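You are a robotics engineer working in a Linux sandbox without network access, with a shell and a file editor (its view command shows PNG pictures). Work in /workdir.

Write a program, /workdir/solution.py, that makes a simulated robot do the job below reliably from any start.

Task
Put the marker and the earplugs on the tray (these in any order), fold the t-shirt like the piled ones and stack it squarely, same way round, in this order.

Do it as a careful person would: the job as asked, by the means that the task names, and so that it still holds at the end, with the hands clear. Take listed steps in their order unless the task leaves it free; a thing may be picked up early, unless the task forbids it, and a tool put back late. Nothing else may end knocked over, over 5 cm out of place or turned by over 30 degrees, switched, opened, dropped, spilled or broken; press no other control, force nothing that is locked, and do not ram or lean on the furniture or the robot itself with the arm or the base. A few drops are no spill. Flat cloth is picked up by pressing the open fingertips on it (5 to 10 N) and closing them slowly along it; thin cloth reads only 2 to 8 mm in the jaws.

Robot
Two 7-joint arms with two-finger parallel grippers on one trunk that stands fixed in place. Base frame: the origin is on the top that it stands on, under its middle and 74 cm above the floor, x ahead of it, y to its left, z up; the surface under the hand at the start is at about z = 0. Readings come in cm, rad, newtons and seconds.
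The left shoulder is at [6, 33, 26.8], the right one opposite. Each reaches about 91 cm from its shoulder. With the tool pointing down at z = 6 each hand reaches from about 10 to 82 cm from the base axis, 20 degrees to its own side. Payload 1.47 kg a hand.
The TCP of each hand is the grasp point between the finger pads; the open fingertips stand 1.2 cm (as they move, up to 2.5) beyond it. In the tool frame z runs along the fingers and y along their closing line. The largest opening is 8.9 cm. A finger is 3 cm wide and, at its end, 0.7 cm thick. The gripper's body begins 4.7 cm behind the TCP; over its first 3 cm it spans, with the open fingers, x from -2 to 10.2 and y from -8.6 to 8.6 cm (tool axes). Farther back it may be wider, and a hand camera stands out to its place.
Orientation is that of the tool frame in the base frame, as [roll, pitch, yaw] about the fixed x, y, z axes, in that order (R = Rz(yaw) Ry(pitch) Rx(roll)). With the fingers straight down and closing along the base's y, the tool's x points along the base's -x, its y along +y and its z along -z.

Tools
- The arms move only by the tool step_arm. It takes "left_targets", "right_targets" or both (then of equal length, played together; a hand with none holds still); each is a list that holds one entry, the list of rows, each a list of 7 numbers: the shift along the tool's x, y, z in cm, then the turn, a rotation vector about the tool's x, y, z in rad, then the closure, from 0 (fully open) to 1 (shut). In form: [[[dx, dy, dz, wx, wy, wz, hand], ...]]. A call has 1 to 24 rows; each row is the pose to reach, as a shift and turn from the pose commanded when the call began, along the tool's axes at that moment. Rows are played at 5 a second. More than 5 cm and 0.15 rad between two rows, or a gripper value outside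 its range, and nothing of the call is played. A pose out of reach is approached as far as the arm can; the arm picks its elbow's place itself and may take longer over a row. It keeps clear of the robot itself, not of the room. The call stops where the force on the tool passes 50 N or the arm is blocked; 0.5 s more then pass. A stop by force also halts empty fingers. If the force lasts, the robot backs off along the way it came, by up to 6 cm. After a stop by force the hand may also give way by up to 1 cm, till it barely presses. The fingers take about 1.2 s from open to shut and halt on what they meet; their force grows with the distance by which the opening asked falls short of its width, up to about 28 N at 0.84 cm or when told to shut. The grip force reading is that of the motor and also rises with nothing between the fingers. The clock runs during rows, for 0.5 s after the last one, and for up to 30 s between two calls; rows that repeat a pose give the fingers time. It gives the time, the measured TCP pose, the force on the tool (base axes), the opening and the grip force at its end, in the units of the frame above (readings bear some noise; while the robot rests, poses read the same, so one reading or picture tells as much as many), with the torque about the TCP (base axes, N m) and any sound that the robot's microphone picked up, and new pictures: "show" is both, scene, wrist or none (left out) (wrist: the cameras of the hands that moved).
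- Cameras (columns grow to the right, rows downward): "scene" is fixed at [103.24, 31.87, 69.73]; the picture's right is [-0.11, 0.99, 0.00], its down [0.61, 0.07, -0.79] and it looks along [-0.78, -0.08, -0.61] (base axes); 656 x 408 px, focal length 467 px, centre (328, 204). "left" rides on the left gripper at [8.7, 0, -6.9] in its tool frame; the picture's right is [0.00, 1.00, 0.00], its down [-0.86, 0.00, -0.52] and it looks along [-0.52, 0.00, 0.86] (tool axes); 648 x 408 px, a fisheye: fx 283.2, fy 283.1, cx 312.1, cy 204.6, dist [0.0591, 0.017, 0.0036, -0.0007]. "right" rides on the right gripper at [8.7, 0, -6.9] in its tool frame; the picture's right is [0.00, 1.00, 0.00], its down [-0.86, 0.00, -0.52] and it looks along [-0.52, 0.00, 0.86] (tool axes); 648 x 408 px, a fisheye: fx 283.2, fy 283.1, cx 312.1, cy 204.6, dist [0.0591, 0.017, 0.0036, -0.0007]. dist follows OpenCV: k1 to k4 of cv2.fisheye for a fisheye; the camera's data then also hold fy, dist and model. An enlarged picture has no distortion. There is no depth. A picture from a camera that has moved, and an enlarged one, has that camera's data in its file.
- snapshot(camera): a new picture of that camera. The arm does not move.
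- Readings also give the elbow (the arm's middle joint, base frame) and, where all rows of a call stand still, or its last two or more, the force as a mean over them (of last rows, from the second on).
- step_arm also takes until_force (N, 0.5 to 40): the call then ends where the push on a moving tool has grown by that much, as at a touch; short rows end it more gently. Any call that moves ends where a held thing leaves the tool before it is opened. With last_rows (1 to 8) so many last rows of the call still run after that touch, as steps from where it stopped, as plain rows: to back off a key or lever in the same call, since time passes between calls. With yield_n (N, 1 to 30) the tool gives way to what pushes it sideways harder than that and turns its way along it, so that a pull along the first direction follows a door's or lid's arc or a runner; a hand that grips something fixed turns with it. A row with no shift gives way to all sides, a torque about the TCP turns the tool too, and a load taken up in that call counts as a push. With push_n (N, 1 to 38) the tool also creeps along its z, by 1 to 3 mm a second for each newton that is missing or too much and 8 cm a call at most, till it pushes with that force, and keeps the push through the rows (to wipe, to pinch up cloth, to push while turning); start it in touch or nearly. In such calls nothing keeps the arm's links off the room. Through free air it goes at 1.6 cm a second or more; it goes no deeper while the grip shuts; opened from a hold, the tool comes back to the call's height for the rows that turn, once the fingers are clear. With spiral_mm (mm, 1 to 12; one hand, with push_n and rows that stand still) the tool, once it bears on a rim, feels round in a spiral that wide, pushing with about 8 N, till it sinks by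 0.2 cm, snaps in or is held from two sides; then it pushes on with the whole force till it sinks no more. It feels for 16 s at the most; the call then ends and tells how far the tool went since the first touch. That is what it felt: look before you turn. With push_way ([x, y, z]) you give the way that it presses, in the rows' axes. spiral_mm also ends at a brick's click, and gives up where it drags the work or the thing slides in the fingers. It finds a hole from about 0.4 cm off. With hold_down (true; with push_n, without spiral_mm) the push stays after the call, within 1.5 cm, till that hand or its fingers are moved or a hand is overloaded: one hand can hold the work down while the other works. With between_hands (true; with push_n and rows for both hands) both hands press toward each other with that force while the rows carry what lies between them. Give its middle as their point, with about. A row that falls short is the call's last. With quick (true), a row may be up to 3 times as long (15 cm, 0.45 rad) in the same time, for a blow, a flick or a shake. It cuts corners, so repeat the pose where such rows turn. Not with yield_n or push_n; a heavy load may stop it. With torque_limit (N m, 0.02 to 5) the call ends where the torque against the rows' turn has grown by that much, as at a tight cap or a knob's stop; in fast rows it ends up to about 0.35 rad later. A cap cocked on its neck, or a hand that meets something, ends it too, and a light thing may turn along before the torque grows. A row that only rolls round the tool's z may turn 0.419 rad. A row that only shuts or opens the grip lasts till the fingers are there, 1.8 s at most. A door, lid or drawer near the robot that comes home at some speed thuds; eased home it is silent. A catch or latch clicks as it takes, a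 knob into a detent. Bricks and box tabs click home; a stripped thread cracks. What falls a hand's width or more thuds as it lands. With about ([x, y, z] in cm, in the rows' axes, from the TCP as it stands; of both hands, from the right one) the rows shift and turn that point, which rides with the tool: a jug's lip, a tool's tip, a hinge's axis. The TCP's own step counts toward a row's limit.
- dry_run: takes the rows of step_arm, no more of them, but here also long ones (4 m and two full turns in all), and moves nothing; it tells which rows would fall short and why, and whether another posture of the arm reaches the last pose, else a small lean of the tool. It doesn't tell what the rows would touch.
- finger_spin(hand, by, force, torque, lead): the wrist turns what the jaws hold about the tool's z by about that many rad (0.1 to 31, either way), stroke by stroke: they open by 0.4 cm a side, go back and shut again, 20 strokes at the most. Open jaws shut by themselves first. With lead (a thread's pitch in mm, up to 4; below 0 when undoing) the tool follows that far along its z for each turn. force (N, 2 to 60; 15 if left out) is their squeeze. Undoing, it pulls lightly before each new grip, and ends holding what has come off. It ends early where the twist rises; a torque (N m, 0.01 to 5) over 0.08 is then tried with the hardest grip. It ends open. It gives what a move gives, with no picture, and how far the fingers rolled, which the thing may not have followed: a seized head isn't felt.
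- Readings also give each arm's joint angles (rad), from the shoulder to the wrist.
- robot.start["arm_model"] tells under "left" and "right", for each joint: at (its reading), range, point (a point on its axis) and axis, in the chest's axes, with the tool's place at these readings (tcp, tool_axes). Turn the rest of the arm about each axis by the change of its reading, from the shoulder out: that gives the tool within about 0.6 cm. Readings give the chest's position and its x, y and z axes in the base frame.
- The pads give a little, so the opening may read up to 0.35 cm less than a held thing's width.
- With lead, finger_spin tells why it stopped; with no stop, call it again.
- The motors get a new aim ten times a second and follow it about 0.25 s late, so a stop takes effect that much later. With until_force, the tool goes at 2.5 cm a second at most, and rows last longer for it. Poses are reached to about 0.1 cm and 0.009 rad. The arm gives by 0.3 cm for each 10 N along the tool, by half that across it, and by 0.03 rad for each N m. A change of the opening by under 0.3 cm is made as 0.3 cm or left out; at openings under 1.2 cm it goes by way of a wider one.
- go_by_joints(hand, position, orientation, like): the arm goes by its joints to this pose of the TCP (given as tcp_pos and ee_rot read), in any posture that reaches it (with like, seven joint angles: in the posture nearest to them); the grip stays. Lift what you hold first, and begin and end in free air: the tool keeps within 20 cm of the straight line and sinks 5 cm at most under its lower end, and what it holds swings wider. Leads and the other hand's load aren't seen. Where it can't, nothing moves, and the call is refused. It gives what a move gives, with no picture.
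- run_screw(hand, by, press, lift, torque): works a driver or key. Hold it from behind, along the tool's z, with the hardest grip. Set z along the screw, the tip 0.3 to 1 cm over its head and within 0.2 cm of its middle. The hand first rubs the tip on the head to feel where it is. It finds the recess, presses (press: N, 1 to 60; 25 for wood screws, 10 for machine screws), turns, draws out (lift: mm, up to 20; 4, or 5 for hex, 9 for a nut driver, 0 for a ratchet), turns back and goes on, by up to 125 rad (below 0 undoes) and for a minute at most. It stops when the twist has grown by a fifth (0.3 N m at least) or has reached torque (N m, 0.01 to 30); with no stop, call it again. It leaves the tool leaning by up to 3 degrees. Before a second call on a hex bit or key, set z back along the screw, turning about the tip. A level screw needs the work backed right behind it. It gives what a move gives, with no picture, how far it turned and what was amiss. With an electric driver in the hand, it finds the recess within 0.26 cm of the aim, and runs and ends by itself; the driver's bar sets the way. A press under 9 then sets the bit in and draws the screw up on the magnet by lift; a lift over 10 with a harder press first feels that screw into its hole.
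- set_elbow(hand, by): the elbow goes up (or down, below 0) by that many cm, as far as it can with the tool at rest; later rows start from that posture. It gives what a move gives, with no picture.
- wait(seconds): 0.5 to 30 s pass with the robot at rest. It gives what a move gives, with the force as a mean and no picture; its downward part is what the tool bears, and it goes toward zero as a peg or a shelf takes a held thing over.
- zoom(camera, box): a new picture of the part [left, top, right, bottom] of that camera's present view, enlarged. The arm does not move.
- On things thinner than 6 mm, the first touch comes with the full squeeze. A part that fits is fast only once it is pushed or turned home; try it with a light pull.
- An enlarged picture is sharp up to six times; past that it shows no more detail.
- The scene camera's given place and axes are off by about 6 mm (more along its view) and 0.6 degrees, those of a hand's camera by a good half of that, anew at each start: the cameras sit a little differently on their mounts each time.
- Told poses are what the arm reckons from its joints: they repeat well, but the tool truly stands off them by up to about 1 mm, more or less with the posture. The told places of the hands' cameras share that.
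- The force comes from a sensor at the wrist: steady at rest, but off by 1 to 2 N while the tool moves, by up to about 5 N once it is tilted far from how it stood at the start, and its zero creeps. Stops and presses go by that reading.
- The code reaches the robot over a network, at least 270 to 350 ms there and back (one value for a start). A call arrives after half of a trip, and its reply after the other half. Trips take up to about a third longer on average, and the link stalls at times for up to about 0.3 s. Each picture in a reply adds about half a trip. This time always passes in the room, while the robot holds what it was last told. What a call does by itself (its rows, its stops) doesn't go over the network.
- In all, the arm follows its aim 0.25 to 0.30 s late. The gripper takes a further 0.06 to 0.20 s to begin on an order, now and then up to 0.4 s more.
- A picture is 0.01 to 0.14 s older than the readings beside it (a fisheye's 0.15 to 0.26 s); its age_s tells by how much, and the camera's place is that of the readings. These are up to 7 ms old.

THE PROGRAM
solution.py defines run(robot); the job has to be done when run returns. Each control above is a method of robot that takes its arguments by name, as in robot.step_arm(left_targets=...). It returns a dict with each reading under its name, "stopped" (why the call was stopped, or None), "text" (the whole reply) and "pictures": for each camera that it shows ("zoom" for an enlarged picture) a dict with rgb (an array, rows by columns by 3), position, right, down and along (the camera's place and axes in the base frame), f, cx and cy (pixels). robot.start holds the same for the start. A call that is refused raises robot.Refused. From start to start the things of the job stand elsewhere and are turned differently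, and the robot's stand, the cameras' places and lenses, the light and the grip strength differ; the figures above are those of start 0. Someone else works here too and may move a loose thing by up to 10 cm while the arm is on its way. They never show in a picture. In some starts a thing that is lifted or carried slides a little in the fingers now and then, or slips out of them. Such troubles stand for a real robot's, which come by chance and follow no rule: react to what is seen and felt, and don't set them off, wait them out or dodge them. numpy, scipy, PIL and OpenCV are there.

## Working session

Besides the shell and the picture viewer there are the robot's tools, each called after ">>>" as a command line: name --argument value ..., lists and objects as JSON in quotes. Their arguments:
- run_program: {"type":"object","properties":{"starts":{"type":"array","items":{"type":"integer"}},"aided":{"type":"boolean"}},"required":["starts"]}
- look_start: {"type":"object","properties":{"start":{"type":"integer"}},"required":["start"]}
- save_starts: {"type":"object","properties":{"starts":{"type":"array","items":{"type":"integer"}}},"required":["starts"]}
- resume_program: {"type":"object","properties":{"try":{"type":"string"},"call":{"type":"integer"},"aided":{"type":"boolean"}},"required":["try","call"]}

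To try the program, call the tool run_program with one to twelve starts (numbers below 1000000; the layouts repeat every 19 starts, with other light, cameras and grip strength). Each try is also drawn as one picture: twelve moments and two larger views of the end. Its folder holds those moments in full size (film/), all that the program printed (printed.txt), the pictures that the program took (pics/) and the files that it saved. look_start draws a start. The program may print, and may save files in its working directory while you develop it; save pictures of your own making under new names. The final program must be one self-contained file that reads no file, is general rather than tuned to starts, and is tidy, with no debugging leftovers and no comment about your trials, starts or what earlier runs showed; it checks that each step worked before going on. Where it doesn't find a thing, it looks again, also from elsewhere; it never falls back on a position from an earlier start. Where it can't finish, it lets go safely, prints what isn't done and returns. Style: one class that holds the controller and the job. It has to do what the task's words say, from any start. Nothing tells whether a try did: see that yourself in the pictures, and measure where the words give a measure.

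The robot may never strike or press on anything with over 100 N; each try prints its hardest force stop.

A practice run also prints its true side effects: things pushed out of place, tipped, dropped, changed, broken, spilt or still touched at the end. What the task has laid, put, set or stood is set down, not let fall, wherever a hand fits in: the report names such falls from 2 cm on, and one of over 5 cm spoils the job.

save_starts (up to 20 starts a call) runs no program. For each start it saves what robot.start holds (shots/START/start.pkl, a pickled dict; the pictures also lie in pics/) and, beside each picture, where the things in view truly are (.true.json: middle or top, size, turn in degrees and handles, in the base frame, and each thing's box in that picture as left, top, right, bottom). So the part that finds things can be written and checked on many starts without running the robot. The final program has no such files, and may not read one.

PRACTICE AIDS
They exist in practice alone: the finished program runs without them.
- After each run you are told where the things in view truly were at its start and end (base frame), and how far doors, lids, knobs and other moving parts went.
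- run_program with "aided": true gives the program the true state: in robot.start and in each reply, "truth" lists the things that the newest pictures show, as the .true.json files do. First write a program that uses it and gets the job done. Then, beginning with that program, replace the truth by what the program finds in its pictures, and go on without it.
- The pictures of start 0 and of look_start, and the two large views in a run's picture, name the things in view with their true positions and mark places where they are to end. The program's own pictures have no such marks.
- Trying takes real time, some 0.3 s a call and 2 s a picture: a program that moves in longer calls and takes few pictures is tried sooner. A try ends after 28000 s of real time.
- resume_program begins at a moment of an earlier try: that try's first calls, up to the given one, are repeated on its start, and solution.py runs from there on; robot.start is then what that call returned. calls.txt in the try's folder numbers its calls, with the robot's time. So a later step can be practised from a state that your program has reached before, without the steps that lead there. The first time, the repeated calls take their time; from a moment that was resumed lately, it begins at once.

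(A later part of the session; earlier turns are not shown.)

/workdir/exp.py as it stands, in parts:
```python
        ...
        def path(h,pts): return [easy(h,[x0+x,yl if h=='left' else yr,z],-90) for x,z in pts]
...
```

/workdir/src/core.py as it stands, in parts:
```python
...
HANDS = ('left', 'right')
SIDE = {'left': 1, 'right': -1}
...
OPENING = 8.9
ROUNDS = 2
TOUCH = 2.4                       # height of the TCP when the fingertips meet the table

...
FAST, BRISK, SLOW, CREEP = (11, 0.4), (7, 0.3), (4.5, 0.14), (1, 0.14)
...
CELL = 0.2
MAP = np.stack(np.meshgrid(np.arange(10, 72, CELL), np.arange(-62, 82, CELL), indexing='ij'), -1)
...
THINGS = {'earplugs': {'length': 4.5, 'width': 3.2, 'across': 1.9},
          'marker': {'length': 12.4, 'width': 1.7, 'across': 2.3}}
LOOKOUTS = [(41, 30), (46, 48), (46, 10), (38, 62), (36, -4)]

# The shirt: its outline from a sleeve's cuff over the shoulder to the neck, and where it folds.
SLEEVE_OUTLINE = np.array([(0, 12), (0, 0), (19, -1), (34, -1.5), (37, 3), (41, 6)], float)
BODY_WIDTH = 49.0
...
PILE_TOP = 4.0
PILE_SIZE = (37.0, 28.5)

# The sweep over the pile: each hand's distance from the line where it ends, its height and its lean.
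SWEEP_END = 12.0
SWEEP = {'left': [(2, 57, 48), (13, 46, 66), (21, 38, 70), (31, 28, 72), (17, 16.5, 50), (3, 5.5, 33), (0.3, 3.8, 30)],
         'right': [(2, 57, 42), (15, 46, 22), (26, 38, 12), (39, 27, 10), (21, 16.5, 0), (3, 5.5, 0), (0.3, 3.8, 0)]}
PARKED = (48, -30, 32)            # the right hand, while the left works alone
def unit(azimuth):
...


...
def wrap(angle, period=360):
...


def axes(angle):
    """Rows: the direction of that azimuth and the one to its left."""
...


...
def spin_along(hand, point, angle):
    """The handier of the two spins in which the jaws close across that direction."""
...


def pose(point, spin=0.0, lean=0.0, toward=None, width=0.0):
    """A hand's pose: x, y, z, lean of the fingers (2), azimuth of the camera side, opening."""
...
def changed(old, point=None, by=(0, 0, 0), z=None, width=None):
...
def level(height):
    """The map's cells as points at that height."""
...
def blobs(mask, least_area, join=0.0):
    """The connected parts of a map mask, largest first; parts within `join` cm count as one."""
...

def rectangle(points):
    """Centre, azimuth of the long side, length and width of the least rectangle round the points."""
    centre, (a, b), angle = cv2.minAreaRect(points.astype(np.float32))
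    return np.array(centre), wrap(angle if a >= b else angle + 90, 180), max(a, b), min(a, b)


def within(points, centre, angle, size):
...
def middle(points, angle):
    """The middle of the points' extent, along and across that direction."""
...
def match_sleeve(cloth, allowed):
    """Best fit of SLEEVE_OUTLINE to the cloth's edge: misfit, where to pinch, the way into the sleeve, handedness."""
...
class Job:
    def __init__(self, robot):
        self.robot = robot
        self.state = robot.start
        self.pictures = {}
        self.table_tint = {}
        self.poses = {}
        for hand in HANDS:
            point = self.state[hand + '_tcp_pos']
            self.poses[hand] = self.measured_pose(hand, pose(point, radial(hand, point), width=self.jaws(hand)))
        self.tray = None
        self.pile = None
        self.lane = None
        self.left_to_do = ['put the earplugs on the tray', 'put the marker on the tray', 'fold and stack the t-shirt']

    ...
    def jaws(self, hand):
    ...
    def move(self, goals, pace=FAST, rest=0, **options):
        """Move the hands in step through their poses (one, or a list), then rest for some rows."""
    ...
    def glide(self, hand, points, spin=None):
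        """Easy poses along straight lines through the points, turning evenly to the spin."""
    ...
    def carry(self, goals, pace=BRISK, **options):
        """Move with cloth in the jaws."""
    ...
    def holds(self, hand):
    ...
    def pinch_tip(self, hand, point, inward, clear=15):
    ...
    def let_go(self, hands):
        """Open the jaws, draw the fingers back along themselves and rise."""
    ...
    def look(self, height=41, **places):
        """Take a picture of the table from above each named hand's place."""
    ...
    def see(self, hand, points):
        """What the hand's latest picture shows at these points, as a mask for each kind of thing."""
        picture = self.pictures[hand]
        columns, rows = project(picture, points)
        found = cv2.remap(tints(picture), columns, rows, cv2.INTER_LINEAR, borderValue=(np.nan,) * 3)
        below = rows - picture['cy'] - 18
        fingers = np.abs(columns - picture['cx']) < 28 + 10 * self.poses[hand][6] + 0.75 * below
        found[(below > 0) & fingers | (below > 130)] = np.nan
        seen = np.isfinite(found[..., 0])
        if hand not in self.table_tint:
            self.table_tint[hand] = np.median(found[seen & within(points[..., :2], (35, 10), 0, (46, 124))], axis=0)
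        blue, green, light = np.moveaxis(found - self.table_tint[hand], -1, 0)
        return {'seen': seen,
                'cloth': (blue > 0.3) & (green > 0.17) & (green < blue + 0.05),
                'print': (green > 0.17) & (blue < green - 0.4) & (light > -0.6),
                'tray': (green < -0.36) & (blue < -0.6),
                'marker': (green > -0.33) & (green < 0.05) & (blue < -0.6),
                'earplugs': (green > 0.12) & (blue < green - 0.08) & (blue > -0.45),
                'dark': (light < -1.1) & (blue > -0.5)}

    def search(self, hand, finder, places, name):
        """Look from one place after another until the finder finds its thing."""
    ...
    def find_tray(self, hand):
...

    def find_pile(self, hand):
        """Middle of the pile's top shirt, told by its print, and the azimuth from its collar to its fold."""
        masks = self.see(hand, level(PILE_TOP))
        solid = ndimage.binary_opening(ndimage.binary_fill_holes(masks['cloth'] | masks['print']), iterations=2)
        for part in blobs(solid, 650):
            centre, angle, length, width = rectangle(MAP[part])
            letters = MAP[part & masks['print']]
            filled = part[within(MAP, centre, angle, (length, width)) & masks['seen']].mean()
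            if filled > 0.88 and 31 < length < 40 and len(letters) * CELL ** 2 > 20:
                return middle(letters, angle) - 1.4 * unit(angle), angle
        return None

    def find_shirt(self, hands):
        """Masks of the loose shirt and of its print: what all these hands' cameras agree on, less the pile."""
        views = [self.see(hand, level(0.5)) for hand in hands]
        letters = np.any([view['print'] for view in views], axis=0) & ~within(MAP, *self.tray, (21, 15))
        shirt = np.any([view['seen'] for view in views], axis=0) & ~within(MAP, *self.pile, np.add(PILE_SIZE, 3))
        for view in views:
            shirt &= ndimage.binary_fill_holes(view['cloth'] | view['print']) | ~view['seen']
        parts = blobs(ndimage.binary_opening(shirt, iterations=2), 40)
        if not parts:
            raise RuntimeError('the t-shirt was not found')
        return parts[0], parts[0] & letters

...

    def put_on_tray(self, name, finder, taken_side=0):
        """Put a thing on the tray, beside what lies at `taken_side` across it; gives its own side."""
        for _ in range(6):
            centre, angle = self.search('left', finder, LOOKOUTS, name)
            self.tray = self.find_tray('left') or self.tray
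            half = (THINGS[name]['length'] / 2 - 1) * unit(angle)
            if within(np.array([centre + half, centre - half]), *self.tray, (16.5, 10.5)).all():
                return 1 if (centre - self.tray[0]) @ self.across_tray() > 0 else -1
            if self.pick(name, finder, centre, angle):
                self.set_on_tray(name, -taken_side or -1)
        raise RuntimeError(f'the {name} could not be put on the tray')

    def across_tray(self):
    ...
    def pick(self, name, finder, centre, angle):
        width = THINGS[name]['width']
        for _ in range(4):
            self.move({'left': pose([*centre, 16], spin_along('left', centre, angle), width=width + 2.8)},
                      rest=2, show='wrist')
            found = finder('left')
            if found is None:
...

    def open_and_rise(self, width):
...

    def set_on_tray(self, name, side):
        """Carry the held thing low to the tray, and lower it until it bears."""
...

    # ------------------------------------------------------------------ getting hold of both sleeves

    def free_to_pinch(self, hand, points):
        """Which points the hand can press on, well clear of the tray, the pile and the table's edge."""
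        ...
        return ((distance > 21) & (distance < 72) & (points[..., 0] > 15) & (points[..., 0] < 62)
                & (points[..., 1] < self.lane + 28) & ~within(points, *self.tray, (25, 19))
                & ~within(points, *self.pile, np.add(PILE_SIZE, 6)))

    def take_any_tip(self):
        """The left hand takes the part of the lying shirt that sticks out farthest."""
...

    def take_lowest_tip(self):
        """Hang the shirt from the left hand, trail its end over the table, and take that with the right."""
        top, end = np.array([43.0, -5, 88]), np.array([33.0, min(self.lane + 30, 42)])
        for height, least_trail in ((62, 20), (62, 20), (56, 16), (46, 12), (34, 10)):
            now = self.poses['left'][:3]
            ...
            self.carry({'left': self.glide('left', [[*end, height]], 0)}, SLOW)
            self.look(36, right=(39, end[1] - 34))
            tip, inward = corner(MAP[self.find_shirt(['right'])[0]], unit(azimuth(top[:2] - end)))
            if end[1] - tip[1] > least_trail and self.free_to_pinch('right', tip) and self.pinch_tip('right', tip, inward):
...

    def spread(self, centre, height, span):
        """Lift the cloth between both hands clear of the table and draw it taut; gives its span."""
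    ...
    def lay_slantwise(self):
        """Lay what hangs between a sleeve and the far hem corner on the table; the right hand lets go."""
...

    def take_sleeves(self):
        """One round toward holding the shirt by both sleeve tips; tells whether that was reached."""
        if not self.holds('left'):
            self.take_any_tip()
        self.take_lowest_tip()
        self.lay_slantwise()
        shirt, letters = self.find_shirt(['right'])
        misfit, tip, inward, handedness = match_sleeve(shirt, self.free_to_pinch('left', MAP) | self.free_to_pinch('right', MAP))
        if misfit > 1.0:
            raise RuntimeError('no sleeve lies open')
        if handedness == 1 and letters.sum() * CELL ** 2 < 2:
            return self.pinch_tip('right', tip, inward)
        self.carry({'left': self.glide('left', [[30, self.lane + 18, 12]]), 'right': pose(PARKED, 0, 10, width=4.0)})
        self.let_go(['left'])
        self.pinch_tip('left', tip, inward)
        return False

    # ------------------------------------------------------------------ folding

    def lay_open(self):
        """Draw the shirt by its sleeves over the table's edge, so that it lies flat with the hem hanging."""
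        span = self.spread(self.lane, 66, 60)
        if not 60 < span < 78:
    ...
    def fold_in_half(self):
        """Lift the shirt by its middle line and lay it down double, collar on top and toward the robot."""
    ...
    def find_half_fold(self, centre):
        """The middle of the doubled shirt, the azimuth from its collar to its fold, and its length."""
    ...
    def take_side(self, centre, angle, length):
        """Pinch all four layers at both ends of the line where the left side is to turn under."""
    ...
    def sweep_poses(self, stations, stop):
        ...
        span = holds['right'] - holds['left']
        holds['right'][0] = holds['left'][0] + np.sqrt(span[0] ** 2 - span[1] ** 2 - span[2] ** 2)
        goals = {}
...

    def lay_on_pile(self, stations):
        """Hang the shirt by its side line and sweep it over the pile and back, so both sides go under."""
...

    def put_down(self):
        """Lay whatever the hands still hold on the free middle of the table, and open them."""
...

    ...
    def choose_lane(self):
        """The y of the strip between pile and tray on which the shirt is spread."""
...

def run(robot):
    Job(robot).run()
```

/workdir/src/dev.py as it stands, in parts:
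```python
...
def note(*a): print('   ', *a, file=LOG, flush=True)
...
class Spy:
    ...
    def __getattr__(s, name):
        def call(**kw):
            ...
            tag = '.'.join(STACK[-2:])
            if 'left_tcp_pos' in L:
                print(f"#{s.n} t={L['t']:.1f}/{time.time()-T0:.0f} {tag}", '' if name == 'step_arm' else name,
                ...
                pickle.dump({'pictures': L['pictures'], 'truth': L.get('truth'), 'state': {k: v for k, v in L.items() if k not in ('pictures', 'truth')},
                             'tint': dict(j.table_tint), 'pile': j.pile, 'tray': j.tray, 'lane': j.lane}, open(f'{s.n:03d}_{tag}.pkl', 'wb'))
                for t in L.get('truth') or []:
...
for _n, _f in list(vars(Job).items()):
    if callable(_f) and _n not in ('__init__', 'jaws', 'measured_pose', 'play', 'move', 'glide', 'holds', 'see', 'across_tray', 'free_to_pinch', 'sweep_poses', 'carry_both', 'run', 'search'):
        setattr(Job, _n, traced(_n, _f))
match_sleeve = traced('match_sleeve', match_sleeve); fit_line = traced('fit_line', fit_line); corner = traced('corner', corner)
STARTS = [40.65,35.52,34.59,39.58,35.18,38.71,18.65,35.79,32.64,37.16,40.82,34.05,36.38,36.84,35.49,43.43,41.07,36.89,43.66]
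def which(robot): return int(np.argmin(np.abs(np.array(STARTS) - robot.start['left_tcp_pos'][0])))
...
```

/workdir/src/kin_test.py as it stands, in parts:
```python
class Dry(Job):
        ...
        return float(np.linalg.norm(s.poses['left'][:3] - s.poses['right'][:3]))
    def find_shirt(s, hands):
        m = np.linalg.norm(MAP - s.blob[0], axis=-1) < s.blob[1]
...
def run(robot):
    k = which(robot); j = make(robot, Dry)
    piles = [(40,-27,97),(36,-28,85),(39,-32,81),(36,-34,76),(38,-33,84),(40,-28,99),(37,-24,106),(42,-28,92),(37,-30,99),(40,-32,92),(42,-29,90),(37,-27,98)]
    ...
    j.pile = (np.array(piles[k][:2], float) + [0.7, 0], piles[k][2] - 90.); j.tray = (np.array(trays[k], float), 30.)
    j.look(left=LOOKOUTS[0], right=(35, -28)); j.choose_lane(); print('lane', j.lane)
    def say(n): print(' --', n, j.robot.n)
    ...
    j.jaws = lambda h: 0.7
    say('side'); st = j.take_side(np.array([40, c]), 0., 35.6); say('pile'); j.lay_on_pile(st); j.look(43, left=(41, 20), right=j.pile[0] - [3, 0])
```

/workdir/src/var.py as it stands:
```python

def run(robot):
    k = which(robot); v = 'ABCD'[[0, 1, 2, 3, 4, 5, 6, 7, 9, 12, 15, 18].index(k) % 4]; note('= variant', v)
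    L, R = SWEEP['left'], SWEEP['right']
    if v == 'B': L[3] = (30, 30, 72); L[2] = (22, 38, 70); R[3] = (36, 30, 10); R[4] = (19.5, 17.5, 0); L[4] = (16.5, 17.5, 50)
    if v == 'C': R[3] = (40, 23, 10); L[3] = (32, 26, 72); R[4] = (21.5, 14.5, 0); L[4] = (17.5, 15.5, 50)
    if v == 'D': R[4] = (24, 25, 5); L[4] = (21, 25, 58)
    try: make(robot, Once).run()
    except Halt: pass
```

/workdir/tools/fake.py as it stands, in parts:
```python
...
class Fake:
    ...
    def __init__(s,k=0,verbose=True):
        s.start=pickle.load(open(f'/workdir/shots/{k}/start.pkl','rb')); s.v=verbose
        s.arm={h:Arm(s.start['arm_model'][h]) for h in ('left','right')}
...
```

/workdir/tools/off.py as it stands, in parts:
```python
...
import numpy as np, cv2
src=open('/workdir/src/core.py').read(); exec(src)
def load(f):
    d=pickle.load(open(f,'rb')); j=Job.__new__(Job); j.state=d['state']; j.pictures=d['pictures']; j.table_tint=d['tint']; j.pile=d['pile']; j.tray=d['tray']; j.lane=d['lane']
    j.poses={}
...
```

View /workdir/view/a.png

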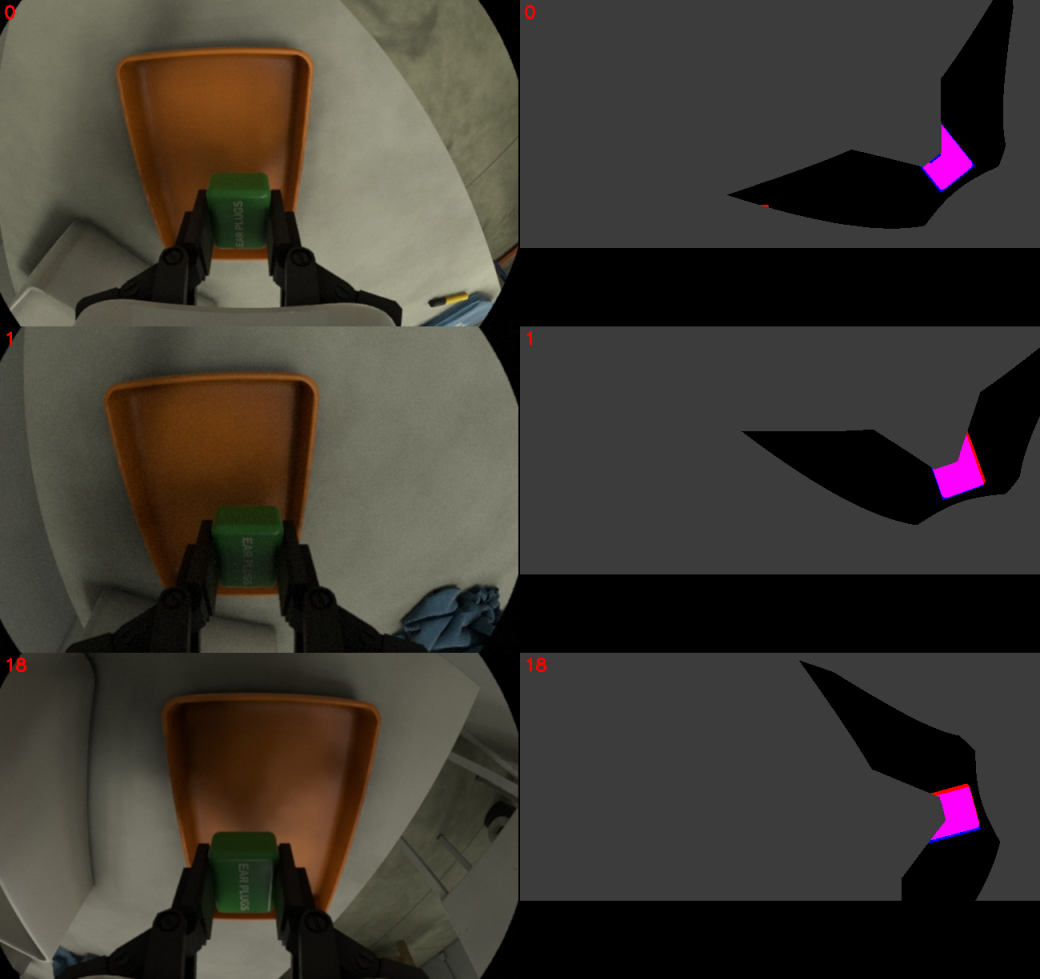

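```bash
cd /workdir && cp src/core.py src/core_014.py && python3 - <<'E'
p='src/core.py'; s=open(p).read()
def rep(a,b,n=1):
    global s
    assert s.count(a)==n,(a,s.count(a)); s=s.replace(a,b)
def block(start,end,new):
    global s
    i=s.index(start); k=s.index(end,i); s=s[:i]+new+s[k:]
rep("ROUNDS = 2\n","ROUNDS = 4                        # how often the shirt may be begun anew\n")
rep("[(0, 12), (0, 0), (19, -1), (34, -1.5), (37, 3), (41, 6)]","[(0, 12), (0, 0), (19, -1), (34, 0), (36.5, 5), (40, 8.3)]")
rep("PILE_SIZE = (37.0, 28.5)\n","PILE_SIZE = (37.0, 28.5)          # with a margin of about 0.8 all round\nPRINT_OFFSET = 1.4                # of the print from the middle of a folded shirt, toward the fold\n")
block("SWEEP = {","PARKED","""SWEEP = {'left': [(-1, 56, 48), (8.5, 46, 62), (17, 38, 68), (25.5, 30, 70), (14.5, 17.5, 50), (3, 5.5, 33), (0.3, 3.8, 30)],
         'right': [(-1, 56, 42), (10, 46, 22), (21, 38, 12), (31, 30, 10), (17, 17.5, 0), (3, 5.5, 0), (0.3, 3.8, 0)]}
""")
rep("        self.lane = None\n","")
block("    def find_pile(self, hand):","    def find_shirt(",'''    def find_pile(self, hand):
        """Middle of the pile's top shirt, told by its print, and the azimuth from its collar to its fold."""
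        masks = self.see(hand, level(PILE_TOP))
        for part in blobs(garments(masks), 650):
            centre, angle, length, width = rectangle(MAP[part])
            letters = MAP[part & masks['print']]
            filled = part[within(MAP, centre, angle, (length, width)) & masks['seen']].mean()
            if filled > 0.88 and 31 < length < 40 and len(letters) * CELL ** 2 > 20:
                word = middle(letters, angle)
                # The white word of the print stands below the green one.
                angle = max((angle, wrap(angle + 180)),
                            key=lambda way: masks['light'][within(MAP, word + 5.5 * unit(way), way, (3, 10))].mean())
                return word - PRINT_OFFSET * unit(angle), angle
        return None

''')
rep("""        return {'seen': seen,
""","""        return {'seen': seen,
                'light': light,
""")
rep('''as a mask for each kind of thing."""''','''as their brightness and a mask for each kind of thing."""''')
rep('''def rectangle(points):''','''def garments(masks):
    """Where a view shows cloth, print and all."""
    return ndimage.binary_opening(ndimage.binary_fill_holes(masks['cloth'] | masks['print']), iterations=2)


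def rectangle(points):''')
rep('''    def find_shirt(self, hands):''','''    def find_shirt(self, hands, least_area=40):''')
rep("parts = blobs(ndimage.binary_opening(shirt, iterations=2), 40)","parts = blobs(ndimage.binary_opening(shirt, iterations=2), least_area)")
block("    def set_on_tray(self, name, side):","    # ------------------------------------------------------------------ getting hold",'''    def over_tray(self, name, side):
        spot = self.tray[0] + side * THINGS[name]['across'] * self.across_tray()
        return pose([*spot, 7.3], spin_along('left', spot, self.tray[1]))

    def confirm_tray(self):
        """Tells whether the tray lies under the left hand, and refines its place from the end that shows."""
        centre, angle = self.tray
        ahead = axes(self.poses['left'][5])
        for part in blobs(self.see('left', level(2.8))['tray'], 30, join=3):
            along, across = ((MAP[part] - centre) @ ahead.T).T
            shift = np.array([along.max() - TRAY_SIZE[0] / 2, (across.max() + across.min()) / 2])
            if abs(np.ptp(across) - TRAY_SIZE[1]) < 1.5 and np.linalg.norm(shift) < 2.5:
                self.tray = centre + shift @ ahead, angle
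                return True
        return False

    def set_on_tray(self, name, side):
        """Carry the held thing low to the tray, and lower it until it bears."""
        for _ in range(3):
            now, above = self.poses['left'], self.over_tray(name, side)
            halfway = (changed(now, z=above[2]) + above) / 2
            halfway[0] = max(halfway[0], 52) if abs(now[1] - above[1]) > 20 else halfway[0]
            self.move({'left': [changed(now, z=max(now[2], above[2])), halfway, above]}, SLOW, rest=2, show='wrist')
            if not self.holds('left'):
                self.open_and_rise(4.0)
                return
            if self.confirm_tray():
                break
            self.tray = self.search('left', self.find_tray, LOOKOUTS, 'tray')
        above = self.over_tray(name, side)
        self.move({'left': [above, changed(above, z=5)]}, SLOW)
        self.move({'left': changed(above, z=TOUCH + 0.4)}, CREEP, until_force=3)
        self.open_and_rise(max(self.jaws('left'), THINGS[name]['width']) + 1.2)

    def fill_tray(self):
        """Put on the tray whichever of the two things isn't seen there."""
        side = 0
        for name, finder in (('earplugs', self.find_earplugs), ('marker', self.find_marker)):
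            self.to_do[name] = f'put the {name} on the tray'
            side = self.put_on_tray(name, finder, side)
            del self.to_do[name]

''')
rep("def put_on_tray(self, name, finder, taken_side=0):","def put_on_tray(self, name, finder, taken_side):")
rep("LOOKOUTS = [","TRAY_SIZE = (17.0, 11.0)\nLOOKOUTS = [")
rep("*self.tray, (16.5, 10.5))","*self.tray, np.subtract(TRAY_SIZE, 0.5))")
rep("*self.tray, (21, 15))","*self.tray, np.add(TRAY_SIZE, 4))")
rep("*self.tray, (25, 19))","*self.tray, np.add(TRAY_SIZE, 8))")
rep("self.left_to_do = ['put the earplugs on the tray', 'put the marker on the tray', 'fold and stack the t-shirt']",
    "self.to_do = {name: f'put the {name} on the tray' for name in THINGS} | {'shirt': 'fold and stack the t-shirt'}")
rep('''    def free_to_pinch(self, hand, points):''','''    @property
    def lane(self):
        """The y of the strip between pile and tray on which the shirt is spread."""
        beside = within(MAP, *self.pile, PILE_SIZE) & (np.abs(MAP[..., 0] - 41) < 4)
        tray = within(MAP, *self.tray, TRAY_SIZE)
        return min(MAP[beside][:, 1].max() + BODY_WIDTH / 2 + 4, MAP[tray][:, 1].min() - BODY_WIDTH / 2 - 2.5)

    def free_to_pinch(self, hand, points):''')
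rep('''        for _ in range(4):
            self.look(left=(41, self.lane + 16), right=(38, self.lane - 16))
            x, y = MAP[self.find_shirt(HANDS)[0]].mean(0)
''','''        for _ in range(5):
            self.look(left=(41, self.lane + 16), right=(38, self.lane - 16))
            try:
                x, y = MAP[self.find_shirt(HANDS, least_area=200)[0]].mean(0)
            except RuntimeError:
                self.take_off_pile()
                continue
''')
rep('''    def take_lowest_tip(self):''','''    def take_off_pile(self):
        """Bring a shirt that lies on the pile back to the free middle of the table."""
        centre, angle = self.pile
        self.move({'right': pose(np.add(PARKED, (0, -18, 0)), 0, 10, width=4.0)})
        if self.pinch_tip('left', centre + 8 * unit(angle + 90), angle, clear=19):
            self.put_down()

    def take_lowest_tip(self):''')
rep("((62, 20), (62, 20), (56, 16), (46, 12), (34, 10))","((62, 19), (62, 19), (56, 16), (46, 12), (34, 10))")
rep('''            self.look(36, right=(39, end[1] - 34))
''','''            self.look(right=self.pile[0] - [4, 0])
            self.pile = self.find_pile('right') or self.pile
            self.look(36, right=(39, end[1] - 34))
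''')
block("    def take_sleeves(self):","    # ------------------------------------------------------------------ folding",'''    def take_sleeves(self):
        """Take the shirt by one tip after another until each hand holds the tip of its own sleeve."""
        for _ in range(4):
            if not self.holds('left'):
                self.take_any_tip()
            self.take_lowest_tip()
            self.lay_slantwise()
            shirt, letters = self.find_shirt(['right'])
            allowed = self.free_to_pinch('left', MAP) | self.free_to_pinch('right', MAP)
            misfit, tip, inward, handedness = match_sleeve(shirt, allowed)
            if misfit > 1.0:
                continue
            if handedness == 1 and letters.sum() * CELL ** 2 < 2:
                if self.pinch_tip('right', tip, inward):
                    return
            else:
                self.carry({'left': self.glide('left', [[30, self.lane + 18, 12]]), 'right': pose(PARKED, 0, 10, width=4.0)})
                self.let_go(['left'])
                self.pinch_tip('left', tip, inward)
        raise RuntimeError('the sleeves could not be taken')

''')
block("    def put_down(self):","def run(robot):",'''    def check_stack(self):
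        """The print must lie where the pile's did, and no cloth may stand far out over the pile's edges."""
        centre, angle = self.pile
        self.look(48, left=LOOKOUTS[0], right=centre)
        masks = self.see('right', level(PILE_TOP + 1))
        stacks = blobs(garments(masks) & within(MAP, centre, angle, np.add(PILE_SIZE, 20)), 650)
        words = blobs(masks['print'] & stacks[0], 20, join=2) if stacks else []
        if not words:
            raise RuntimeError('the print does not show on the stack')
        overhang = (np.abs((MAP[stacks[0]] - centre) @ axes(angle).T) - np.divide(PILE_SIZE, 2)).max()
        shift = np.linalg.norm(middle(MAP[words[0]], angle) - PRINT_OFFSET * unit(angle) - centre)
        turn = wrap(rectangle(MAP[words[0]])[1] - angle - 90, 180)
        if overhang > 1.9 or shift > 2.5 or abs(turn) > 10:
            raise RuntimeError('the shirt does not lie squarely on the pile')

    # ------------------------------------------------------------------ the job

    def put_down(self):
        """Lay whatever the hands still hold on the free middle of the table, and open them."""
        holding = [hand for hand in HANDS if self.holds(hand)]
        empty = [hand for hand in HANDS if hand not in holding and self.poses[hand][6] == 0]
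        if empty:
            self.let_go(empty)
        if holding:
            ways = {}
            for hand in holding:
                now, y = self.poses[hand], self.lane + SIDE[hand] * 16
                ways[hand] = self.glide(hand, [[*now[:2], max(now[2], 30)], [50, y, 60], [32, y, 10]], 0)
            self.move(ways, BRISK)
            self.let_go(holding)

    def survey(self):
        self.look(left=LOOKOUTS[0], right=(35, -28))
        self.pile = self.find_pile('right') or self.search('right', self.find_pile, [(36, -18), (36, -38), (42, -28)], 'pile')
        self.tray = self.find_tray('left') or self.search('left', self.find_tray, LOOKOUTS[1:], 'tray')

    def fold_and_stack(self):
        if abs(self.pile[1]) > 45:
            raise RuntimeError('the piled shirts do not lie with their collars toward the robot')
        for _ in range(ROUNDS):
            try:
                self.take_sleeves()
                self.lay_open()
                centre = self.fold_in_half()
                stations = self.take_side(*self.find_half_fold(centre))
                self.lay_on_pile(stations)
                self.check_stack()
                del self.to_do['shirt']
                return
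            except RuntimeError as trouble:
                print(f'The attempt at the t-shirt ends, as {trouble}.')
                self.put_down()
        raise RuntimeError('no attempt at the t-shirt worked')

    def run(self):
        try:
            self.survey()
            self.fill_tray()
            self.fold_and_stack()
            self.fill_tray()
        except RuntimeError as trouble:
            print(f'Stopped, as {trouble}. Not done: {", ".join(self.to_do.values())}.')


''')
open(p,'w').write(s)
p='tools/off.py'; s=open(p).read(); s=s.replace("; j.lane=d['lane']",""); open(p,'w').write(s)
p='src/dev.py'; s=open(p).read(); s=s.replace(", 'lane': j.lane}","}").replace("'across_tray',","'across_tray', 'over_tray',"); open(p,'w').write(s)
E
python3 - <<'E'
import sys; sys.path.insert(0,'/workdir/tools')
from off import *
for run in ('013','014'):
  for k in (0,1,2,3,4,5,6,7,9,12,15,18):
    fs=sorted(glob.glob(f'/workdir/runs/{run}_start{k}/*.pkl'))
    j=load(fs[0]); r=j.find_pile('right'); m=j.see('right',level(4)); w=r[0]+1.4*unit(r[1])
    print(k,r[0].round(1),round(r[1],1),[round(float(m['light'][within(MAP,w+5.5*unit(a),a,(3,10))].mean()),2) for a in (r[1],r[1]+180)],end=' ')
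    for f in [f for f in fs if 'put_on_tray.set_on_tray' in f]:
        j=load(f); T=[t for t in j.d['truth'] if t['name']=='tray'][0]; c0=j.tray[0]; ok=j.confirm_tray()
        print(ok,np.linalg.norm(c0-T['centre'][:2]).round(1),np.linalg.norm(j.tray[0]-T['centre'][:2]).round(1),end=' | ')
    for f in [f for f in fs if 'fold_and_stack.look' in f]:
        j=load(f); j.look=lambda *a,**k:None
        try: j.check_stack(); print('stack ok',end='')
        except RuntimeError as e: print('stack BAD',end='')
    print()
E
```

```text
0 [ 40.8 -26.7] 6.7 [0.02, -0.35] True 0.5 0.8 | True 0.4 0.9 | stack ok
1 [ 36.5 -27.9] -5.1 [-0.05, -0.36] True 0.4 0.3 | True 0.5 0.3 | True 0.5 0.3 | True 0.5 0.2 | stack BAD
2 [ 40.2 -31.7] -8.8 [-0.09, -0.39] True 0.7 0.3 | True 0.6 0.1 | 
3 [ 36.3 -33.8] -13.3 [-0.15, -0.45] True 0.1 0.1 | True 0.0 0.1 | stack ok
4 [ 39.1 -33.3] -6.4 [-0.07, -0.35] True 0.4 0.6 | True 0.4 0.5 | stack ok
5 [ 40.1 -28. ] 8.7 [-0.04, -0.34] True 0.3 0.3 | True 0.3 0.3 | stack BAD
6 [ 37.3 -23.7] 15.3 [-0.05, -0.37] True 0.6 0.4 | True 0.7 0.6 | stack ok
7 [ 42.8 -27.2] 1.8 [0.04, -0.3] False 0.8 0.8 | True 0.9 0.1 | True 0.8 0.1 | stack ok
9 [ 40.6 -32.4] 2.4 [-0.11, -0.42] True 0.9 0.4 | True 0.9 0.5 | stack BADTraceback (most recent call last):
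  File "<stdin>", line 6, in <module>
TypeError: 'NoneType' object is not subscriptable
```

```bash
cd /workdir && grep -E "find_pile|survey" runs/014_start12/log.txt | cut -c1-120; python3 - <<'E'
import sys; sys.path.insert(0,'/workdir/tools')
from off import *
for run,ks in (('013',(5,7,)),('014',(0,1,2,3,4,5,6,7,9,12,15,18))):
  for k in ks:
    fs=sorted(glob.glob(f'/workdir/runs/{run}_start{k}/*.pkl'))
    j=load(fs[0]); m=j.see('right',level(4)); print(k,end=' ')
    for part in blobs(garments(m),650):
        c,a,l,w=rectangle(MAP[part]); print(f"l {l:.1f} w {w:.1f} fill {part[within(MAP,c,a,(l,w))&m['seen']].mean():.2f} letters {(part&m['print']).sum()*.04:.0f}",end=' ')
    for f in [f for f in fs if 'put_on_tray.set_on_tray' in f][:4]:
        j=load(f); T=[t for t in j.d['truth'] if t['name']=='tray'][0]; c0=j.tray[0]; ok=j.confirm_tray()
        b=blobs(j.see('left', level(2.8))['tray'], 30, join=3)[0]; ac=MAP[b]@unit(j.poses['left'][5]+90)
        print(ok,np.ptp(ac).round(1),np.linalg.norm(j.tray[0]-T['centre'][:2]).round(1),end=' | ')
    for f in [f for f in fs if 'fold_and_stack.look' in f]:
        j=load(f); centre,angle=j.pile; masks=j.see('right',level(5)); st=blobs(garments(masks)&within(MAP,centre,angle,(57,48)),650)[0]; wd=blobs(masks['print']&st,20,join=2)[0]
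        o=(MAP[st]-centre)@axes(angle).T
        print(o.min(0).round(1),o.max(0).round(1),((middle(MAP[wd],angle)-1.4*unit(angle)-centre)@axes(angle).T).round(1),round(wrap(rectangle(MAP[wd])[1]-angle-90,180),1),end='')
    print()
E
```

```text
#1 t=2.7/7 survey.look  |L 41.0 30.0 41.0 w4.0 F -0.1 0.0 0.0 |R 39.5 -27.2 41.0 w4.0 F 0.2 0.4 0.1 
#2 t=4.6/10 survey.look  |L 41.0 30.0 41.0 w4.0 F 0.0 0.1 -0.1 |R 36.4 -17.8 41.0 w4.0 F 0.1 0.3 0.1 
    = find_pile ([35.87, -32.04], -7.43)
5 l 32.9 w 27.3 fill 0.97 letters 61 True 11.3 0.3 | True 11.4 0.3 | [-14.  -16.3] [18.1 13.9] [0.6 1.9] -1.4
7 l 34.4 w 27.4 fill 0.96 letters 62 False 16.7 0.8 | True 10.9 0.1 | True 10.9 0.1 | [-13.4 -16.1] [18.6 14.4] [0.9 1.6] -0.5
0 l 33.5 w 27.5 fill 0.97 letters 62 True 10.4 0.7 | True 10.3 0.9 | [-17.6 -17.6] [18.1 13.6] [-0.7  0.5] -2.3
1 l 30.9 w 27.5 fill 0.97 letters 64 True 11.5 0.3 | True 11.5 0.2 | True 11.5 0.3 | True 11.5 0.3 | [-14.6 -16.2] [18.1 13.8] [0.5 0.6] 0.5
2 l 33.3 w 27.4 fill 0.97 letters 63 True 10.5 0.3 | True 10.5 0.1 | [-17.4 -17.3] [18.8 13.4] [-0.3  0.6] -1.2
3 l 31.3 w 27.4 fill 0.97 letters 63 True 11.3 0.1 | True 11.3 0.0 | True 11.3 0.1 | True 11.3 0.0 | [-15.6 -16.3] [17.5 13.7] [0.2 0.4] -2.2
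4 l 32.3 w 27.3 fill 0.97 letters 62 True 10.5 0.6 | True 10.5 0.6 | [-16.  -17.1] [18.  13.3] [0.4 0. ] -3.7
5 l 32.9 w 27.3 fill 0.98 letters 61 True 11.4 0.2 | True 11.3 0.4 | [-16.9 -16.7] [18.9 13.9] [0.6 0.6] -2.1
6 l 32.3 w 27.4 fill 0.98 letters 62 True 10.5 0.3 | True 10.4 0.5 | [-17.5 -16.9] [19.4 14. ] [-0.1  0.3] -0.3
7 l 34.4 w 27.4 fill 0.95 letters 62 True 10.9 0.1 | True 11.0 0.2 | [-16.1 -16.7] [18.3 14.7] [0.3 0.9] -3.3
9 l 33.6 w 27.2 fill 0.97 letters 62 True 11.0 0.4 | True 11.1 0.4 | [-16.4 -17.2] [18.1 13.2] [-0.4 -0. ] -1.5
12 l 30.7 w 27.3 fill 0.97 letters 62 True 11.1 0.1 | True 11.1 0.1 | [-14.9 -17.1] [18.6 14. ] [0.5 0.6] -1.6
15 l 33.7 w 27.7 fill 0.97 letters 64 True 11.5 0.8 | True 11.5 0.8 | True 11.5 0.9 | True 11.5 0.8 | [-16.3 -16.9] [18.4 13.7] [0.1 0.5] -4.6
18 l 32.9 w 27.5 fill 0.97 letters 63 True 11.4 0.5 | True 11.4 0.5 | True 11.4 0.5 | True 11.4 0.5 | [-17.4 -17.3] [18.1 13.5] [-0.3  0.5] -4.6
```

```bash
cd /workdir && python3 - <<'E'
p='src/core.py'; s=open(p).read()
def rep(a,b,n=1):
    global s
    assert s.count(a)==n,(a,s.count(a)); s=s.replace(a,b)
rep("31 < length < 40","29.5 < length < 40")
rep("self.look(right=self.pile[0] - [4, 0])","self.look(48, right=self.pile[0])")
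rep("holds['right'][0] = holds['left'][0] + np.sqrt(","holds['left'][0] = holds['right'][0] - np.sqrt(")
open(p,'w').write(s)
p='src/kin_test.py'; s=open(p).read()
s=s.replace("def find_shirt(s, hands):","def find_pile(s, hand): return None\n    def find_shirt(s, hands, least_area=0):").replace("j.choose_lane(); ","")
s=s.replace("j.look(43, left=(41, 20), right=j.pile[0] - [3, 0])","j.look(48, left=(41, 30), right=j.pile[0]); say('off'); j.look(left=(41, j.lane + 16), right=(38, j.lane - 16)); j.take_off_pile(); j.take_any_tip()")
open(p,'w').write(s)
E
cat src/core.py src/dev.py src/kin_test.py > solution.py && python3 tools/check.py 0 3 6 7 | tr '\n' ' '
```

```text
start 0 lane 16.300000000000708  -- any 1  -- low 10  -- slant 19  -- open 29  -- half 35  -- side 52  -- pile 58   !! call 64 {'arms': (0.39, 3)}  -- off 65   time 175.0 calls 81 start 3 lane 8.900000000000603  -- any 1  -- low 10   !! call 14 {'shelf': (-44.3, 4)}  -- slant 19  -- open 29  -- half 35  -- side 52  -- pile 58  -- off 65   time 175.0 calls 81 start 6 lane 21.30000000000078  -- any 1  -- low 10  -- slant 19  -- open 29  -- half 35  -- side 52  -- pile 58   !! call 64 {'arms': (0.51, 3)}  -- off 65   time 174.9 calls 81 start 7 lane 14.700000000000685  -- any 1  -- low 10  -- slant 19  -- open 29  -- half 35  -- side 52  -- pile 58   !! call 64 {'arms': (0.5, 3)}  -- off 65   time 175.0 calls 81 
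```

>>> save_starts --starts '[19,22,25,26,27,29,30,32,33,35,36,37]'

```text
shots/19: start.pkl, pics/000_scene.true.json, pics/000_right.true.json, pics/000_left.true.json
shots/22: start.pkl, pics/000_scene.true.json, pics/000_right.true.json, pics/000_left.true.json
shots/25: start.pkl, pics/000_scene.true.json, pics/000_right.true.json, pics/000_left.true.json
shots/26: start.pkl, pics/000_scene.true.json, pics/000_right.true.json, pics/000_left.true.json
shots/27: start.pkl, pics/000_scene.true.json, pics/000_right.true.json, pics/000_left.true.json
shots/29: start.pkl, pics/000_scene.true.json, pics/000_right.true.json, pics/000_left.true.json
shots/30: start.pkl, pics/000_scene.true.json, pics/000_right.true.json, pics/000_left.true.json
shots/32: start.pkl, pics/000_scene.true.json, pics/000_right.true.json, pics/000_left.true.json
shots/33: start.pkl, pics/000_scene.true.json, pics/000_right.true.json, pics/000_left.true.json
shots/35: start.pkl, pics/000_scene.true.json, pics/000_right.true.json, pics/000_left.true.json
shots/36: start.pkl, pics/000_scene.true.json, pics/000_right.true.json, pics/000_left.true.json
shots/37: start.pkl, pics/000_scene.true.json, pics/000_right.true.json, pics/000_left.true.json
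```

```bash
cd /workdir && python3 - <<'E'
p='src/core.py'; s=open(p).read()
def rep(a,b,n=1):
    global s
    assert s.count(a)==n,(a,s.count(a)); s=s.replace(a,b)
rep("        self.look(48, left=LOOKOUTS[0], right=centre)\n","        self.move({'left': pose([*LOOKOUTS[0], 41], 0, 10, width=4.0)})\n        self.look(48, right=centre)\n")
open(p,'w').write(s)
import pickle
S=[19,22,25,26,27,29,30,32,33,35,36,37]
keys={k:pickle.load(open(f'shots/{k}/start.pkl','rb'))['left_tcp_pos'] for k in S}; print(keys)
s=open('src/dev.py').read(); i=s.index('STARTS = ')
s=s[:i]+'''def which(robot, keys): return min(keys, key=lambda k: np.linalg.norm(np.subtract(keys[k], robot.start['left_tcp_pos'])))
def make(robot, cls=None):
    spy = Spy(robot); spy.job = (cls or Job)(spy); return spy.job
class Halt(Exception): pass
def run(robot): make(robot).run()
'''
open('src/dev.py','w').write(s)
s=open('src/kin_test.py').read().replace("k = which(robot);","k = int(np.argmin(np.abs(np.array([40.65,35.52,34.59,39.58,35.18,38.71,18.65,35.79,32.64,37.16,40.82,34.05]) - robot.start['left_tcp_pos'][0])));")
open('src/kin_test.py','w').write(s)
open('src/var.py','w').write(f'''
KEYS = {keys!r}
class Test(Job):
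    redo = 0; passes = 0
    def check_stack(s):
        s.passes += 1
        try: super().check_stack(); note('= stack good')
        except RuntimeError: note('= stack bad')
        if s.passes <= s.redo: raise RuntimeError('forced')
def run(robot):
    global ROUNDS
    ROUNDS = 3
    k = which(robot, KEYS); i = list(KEYS).index(k); v = 'EFG'[i % 3]; note('= variant', k, v)
    dl, dr = {{'E': (0, 0), 'F': (1.5, 1.5), 'G': (0, -2)}}[v]
    for h, d in (('left', dl), ('right', dr)):
        for n, w in ((1, 1), (2, 1), (3, 1), (4, .5)): a = SWEEP[h][n]; SWEEP[h][n] = (a[0] + d * w, *a[1:])
    j = make(robot, Test); j.redo = int(k in (19, 22, 25, 37)); j.run()
''')
E
cat src/core.py src/dev.py src/var.py > solution.py; python3 -m py_compile solution.py; python3 -m pyflakes src/core.py
```

```text
{19: [38.45, 51.31, 30.98], 22: [36.6, 50.08, 30.53], 25: [18.65, 70.97, 37.22], 26: [37.74, 51.77, 33.9], 27: [44.42, 49.43, 30.16], 29: [34.17, 51.59, 33.97], 30: [18.68, 70.99, 31.71], 32: [41.9, 46.28, 35.6], 33: [34.87, 52.62, 36.72], 35: [30.73, 47.5, 38.89], 36: [33.03, 50.84, 38.62], 37: [36.57, 52.56, 36.16]}
python3.13: No module named pyflakes
```

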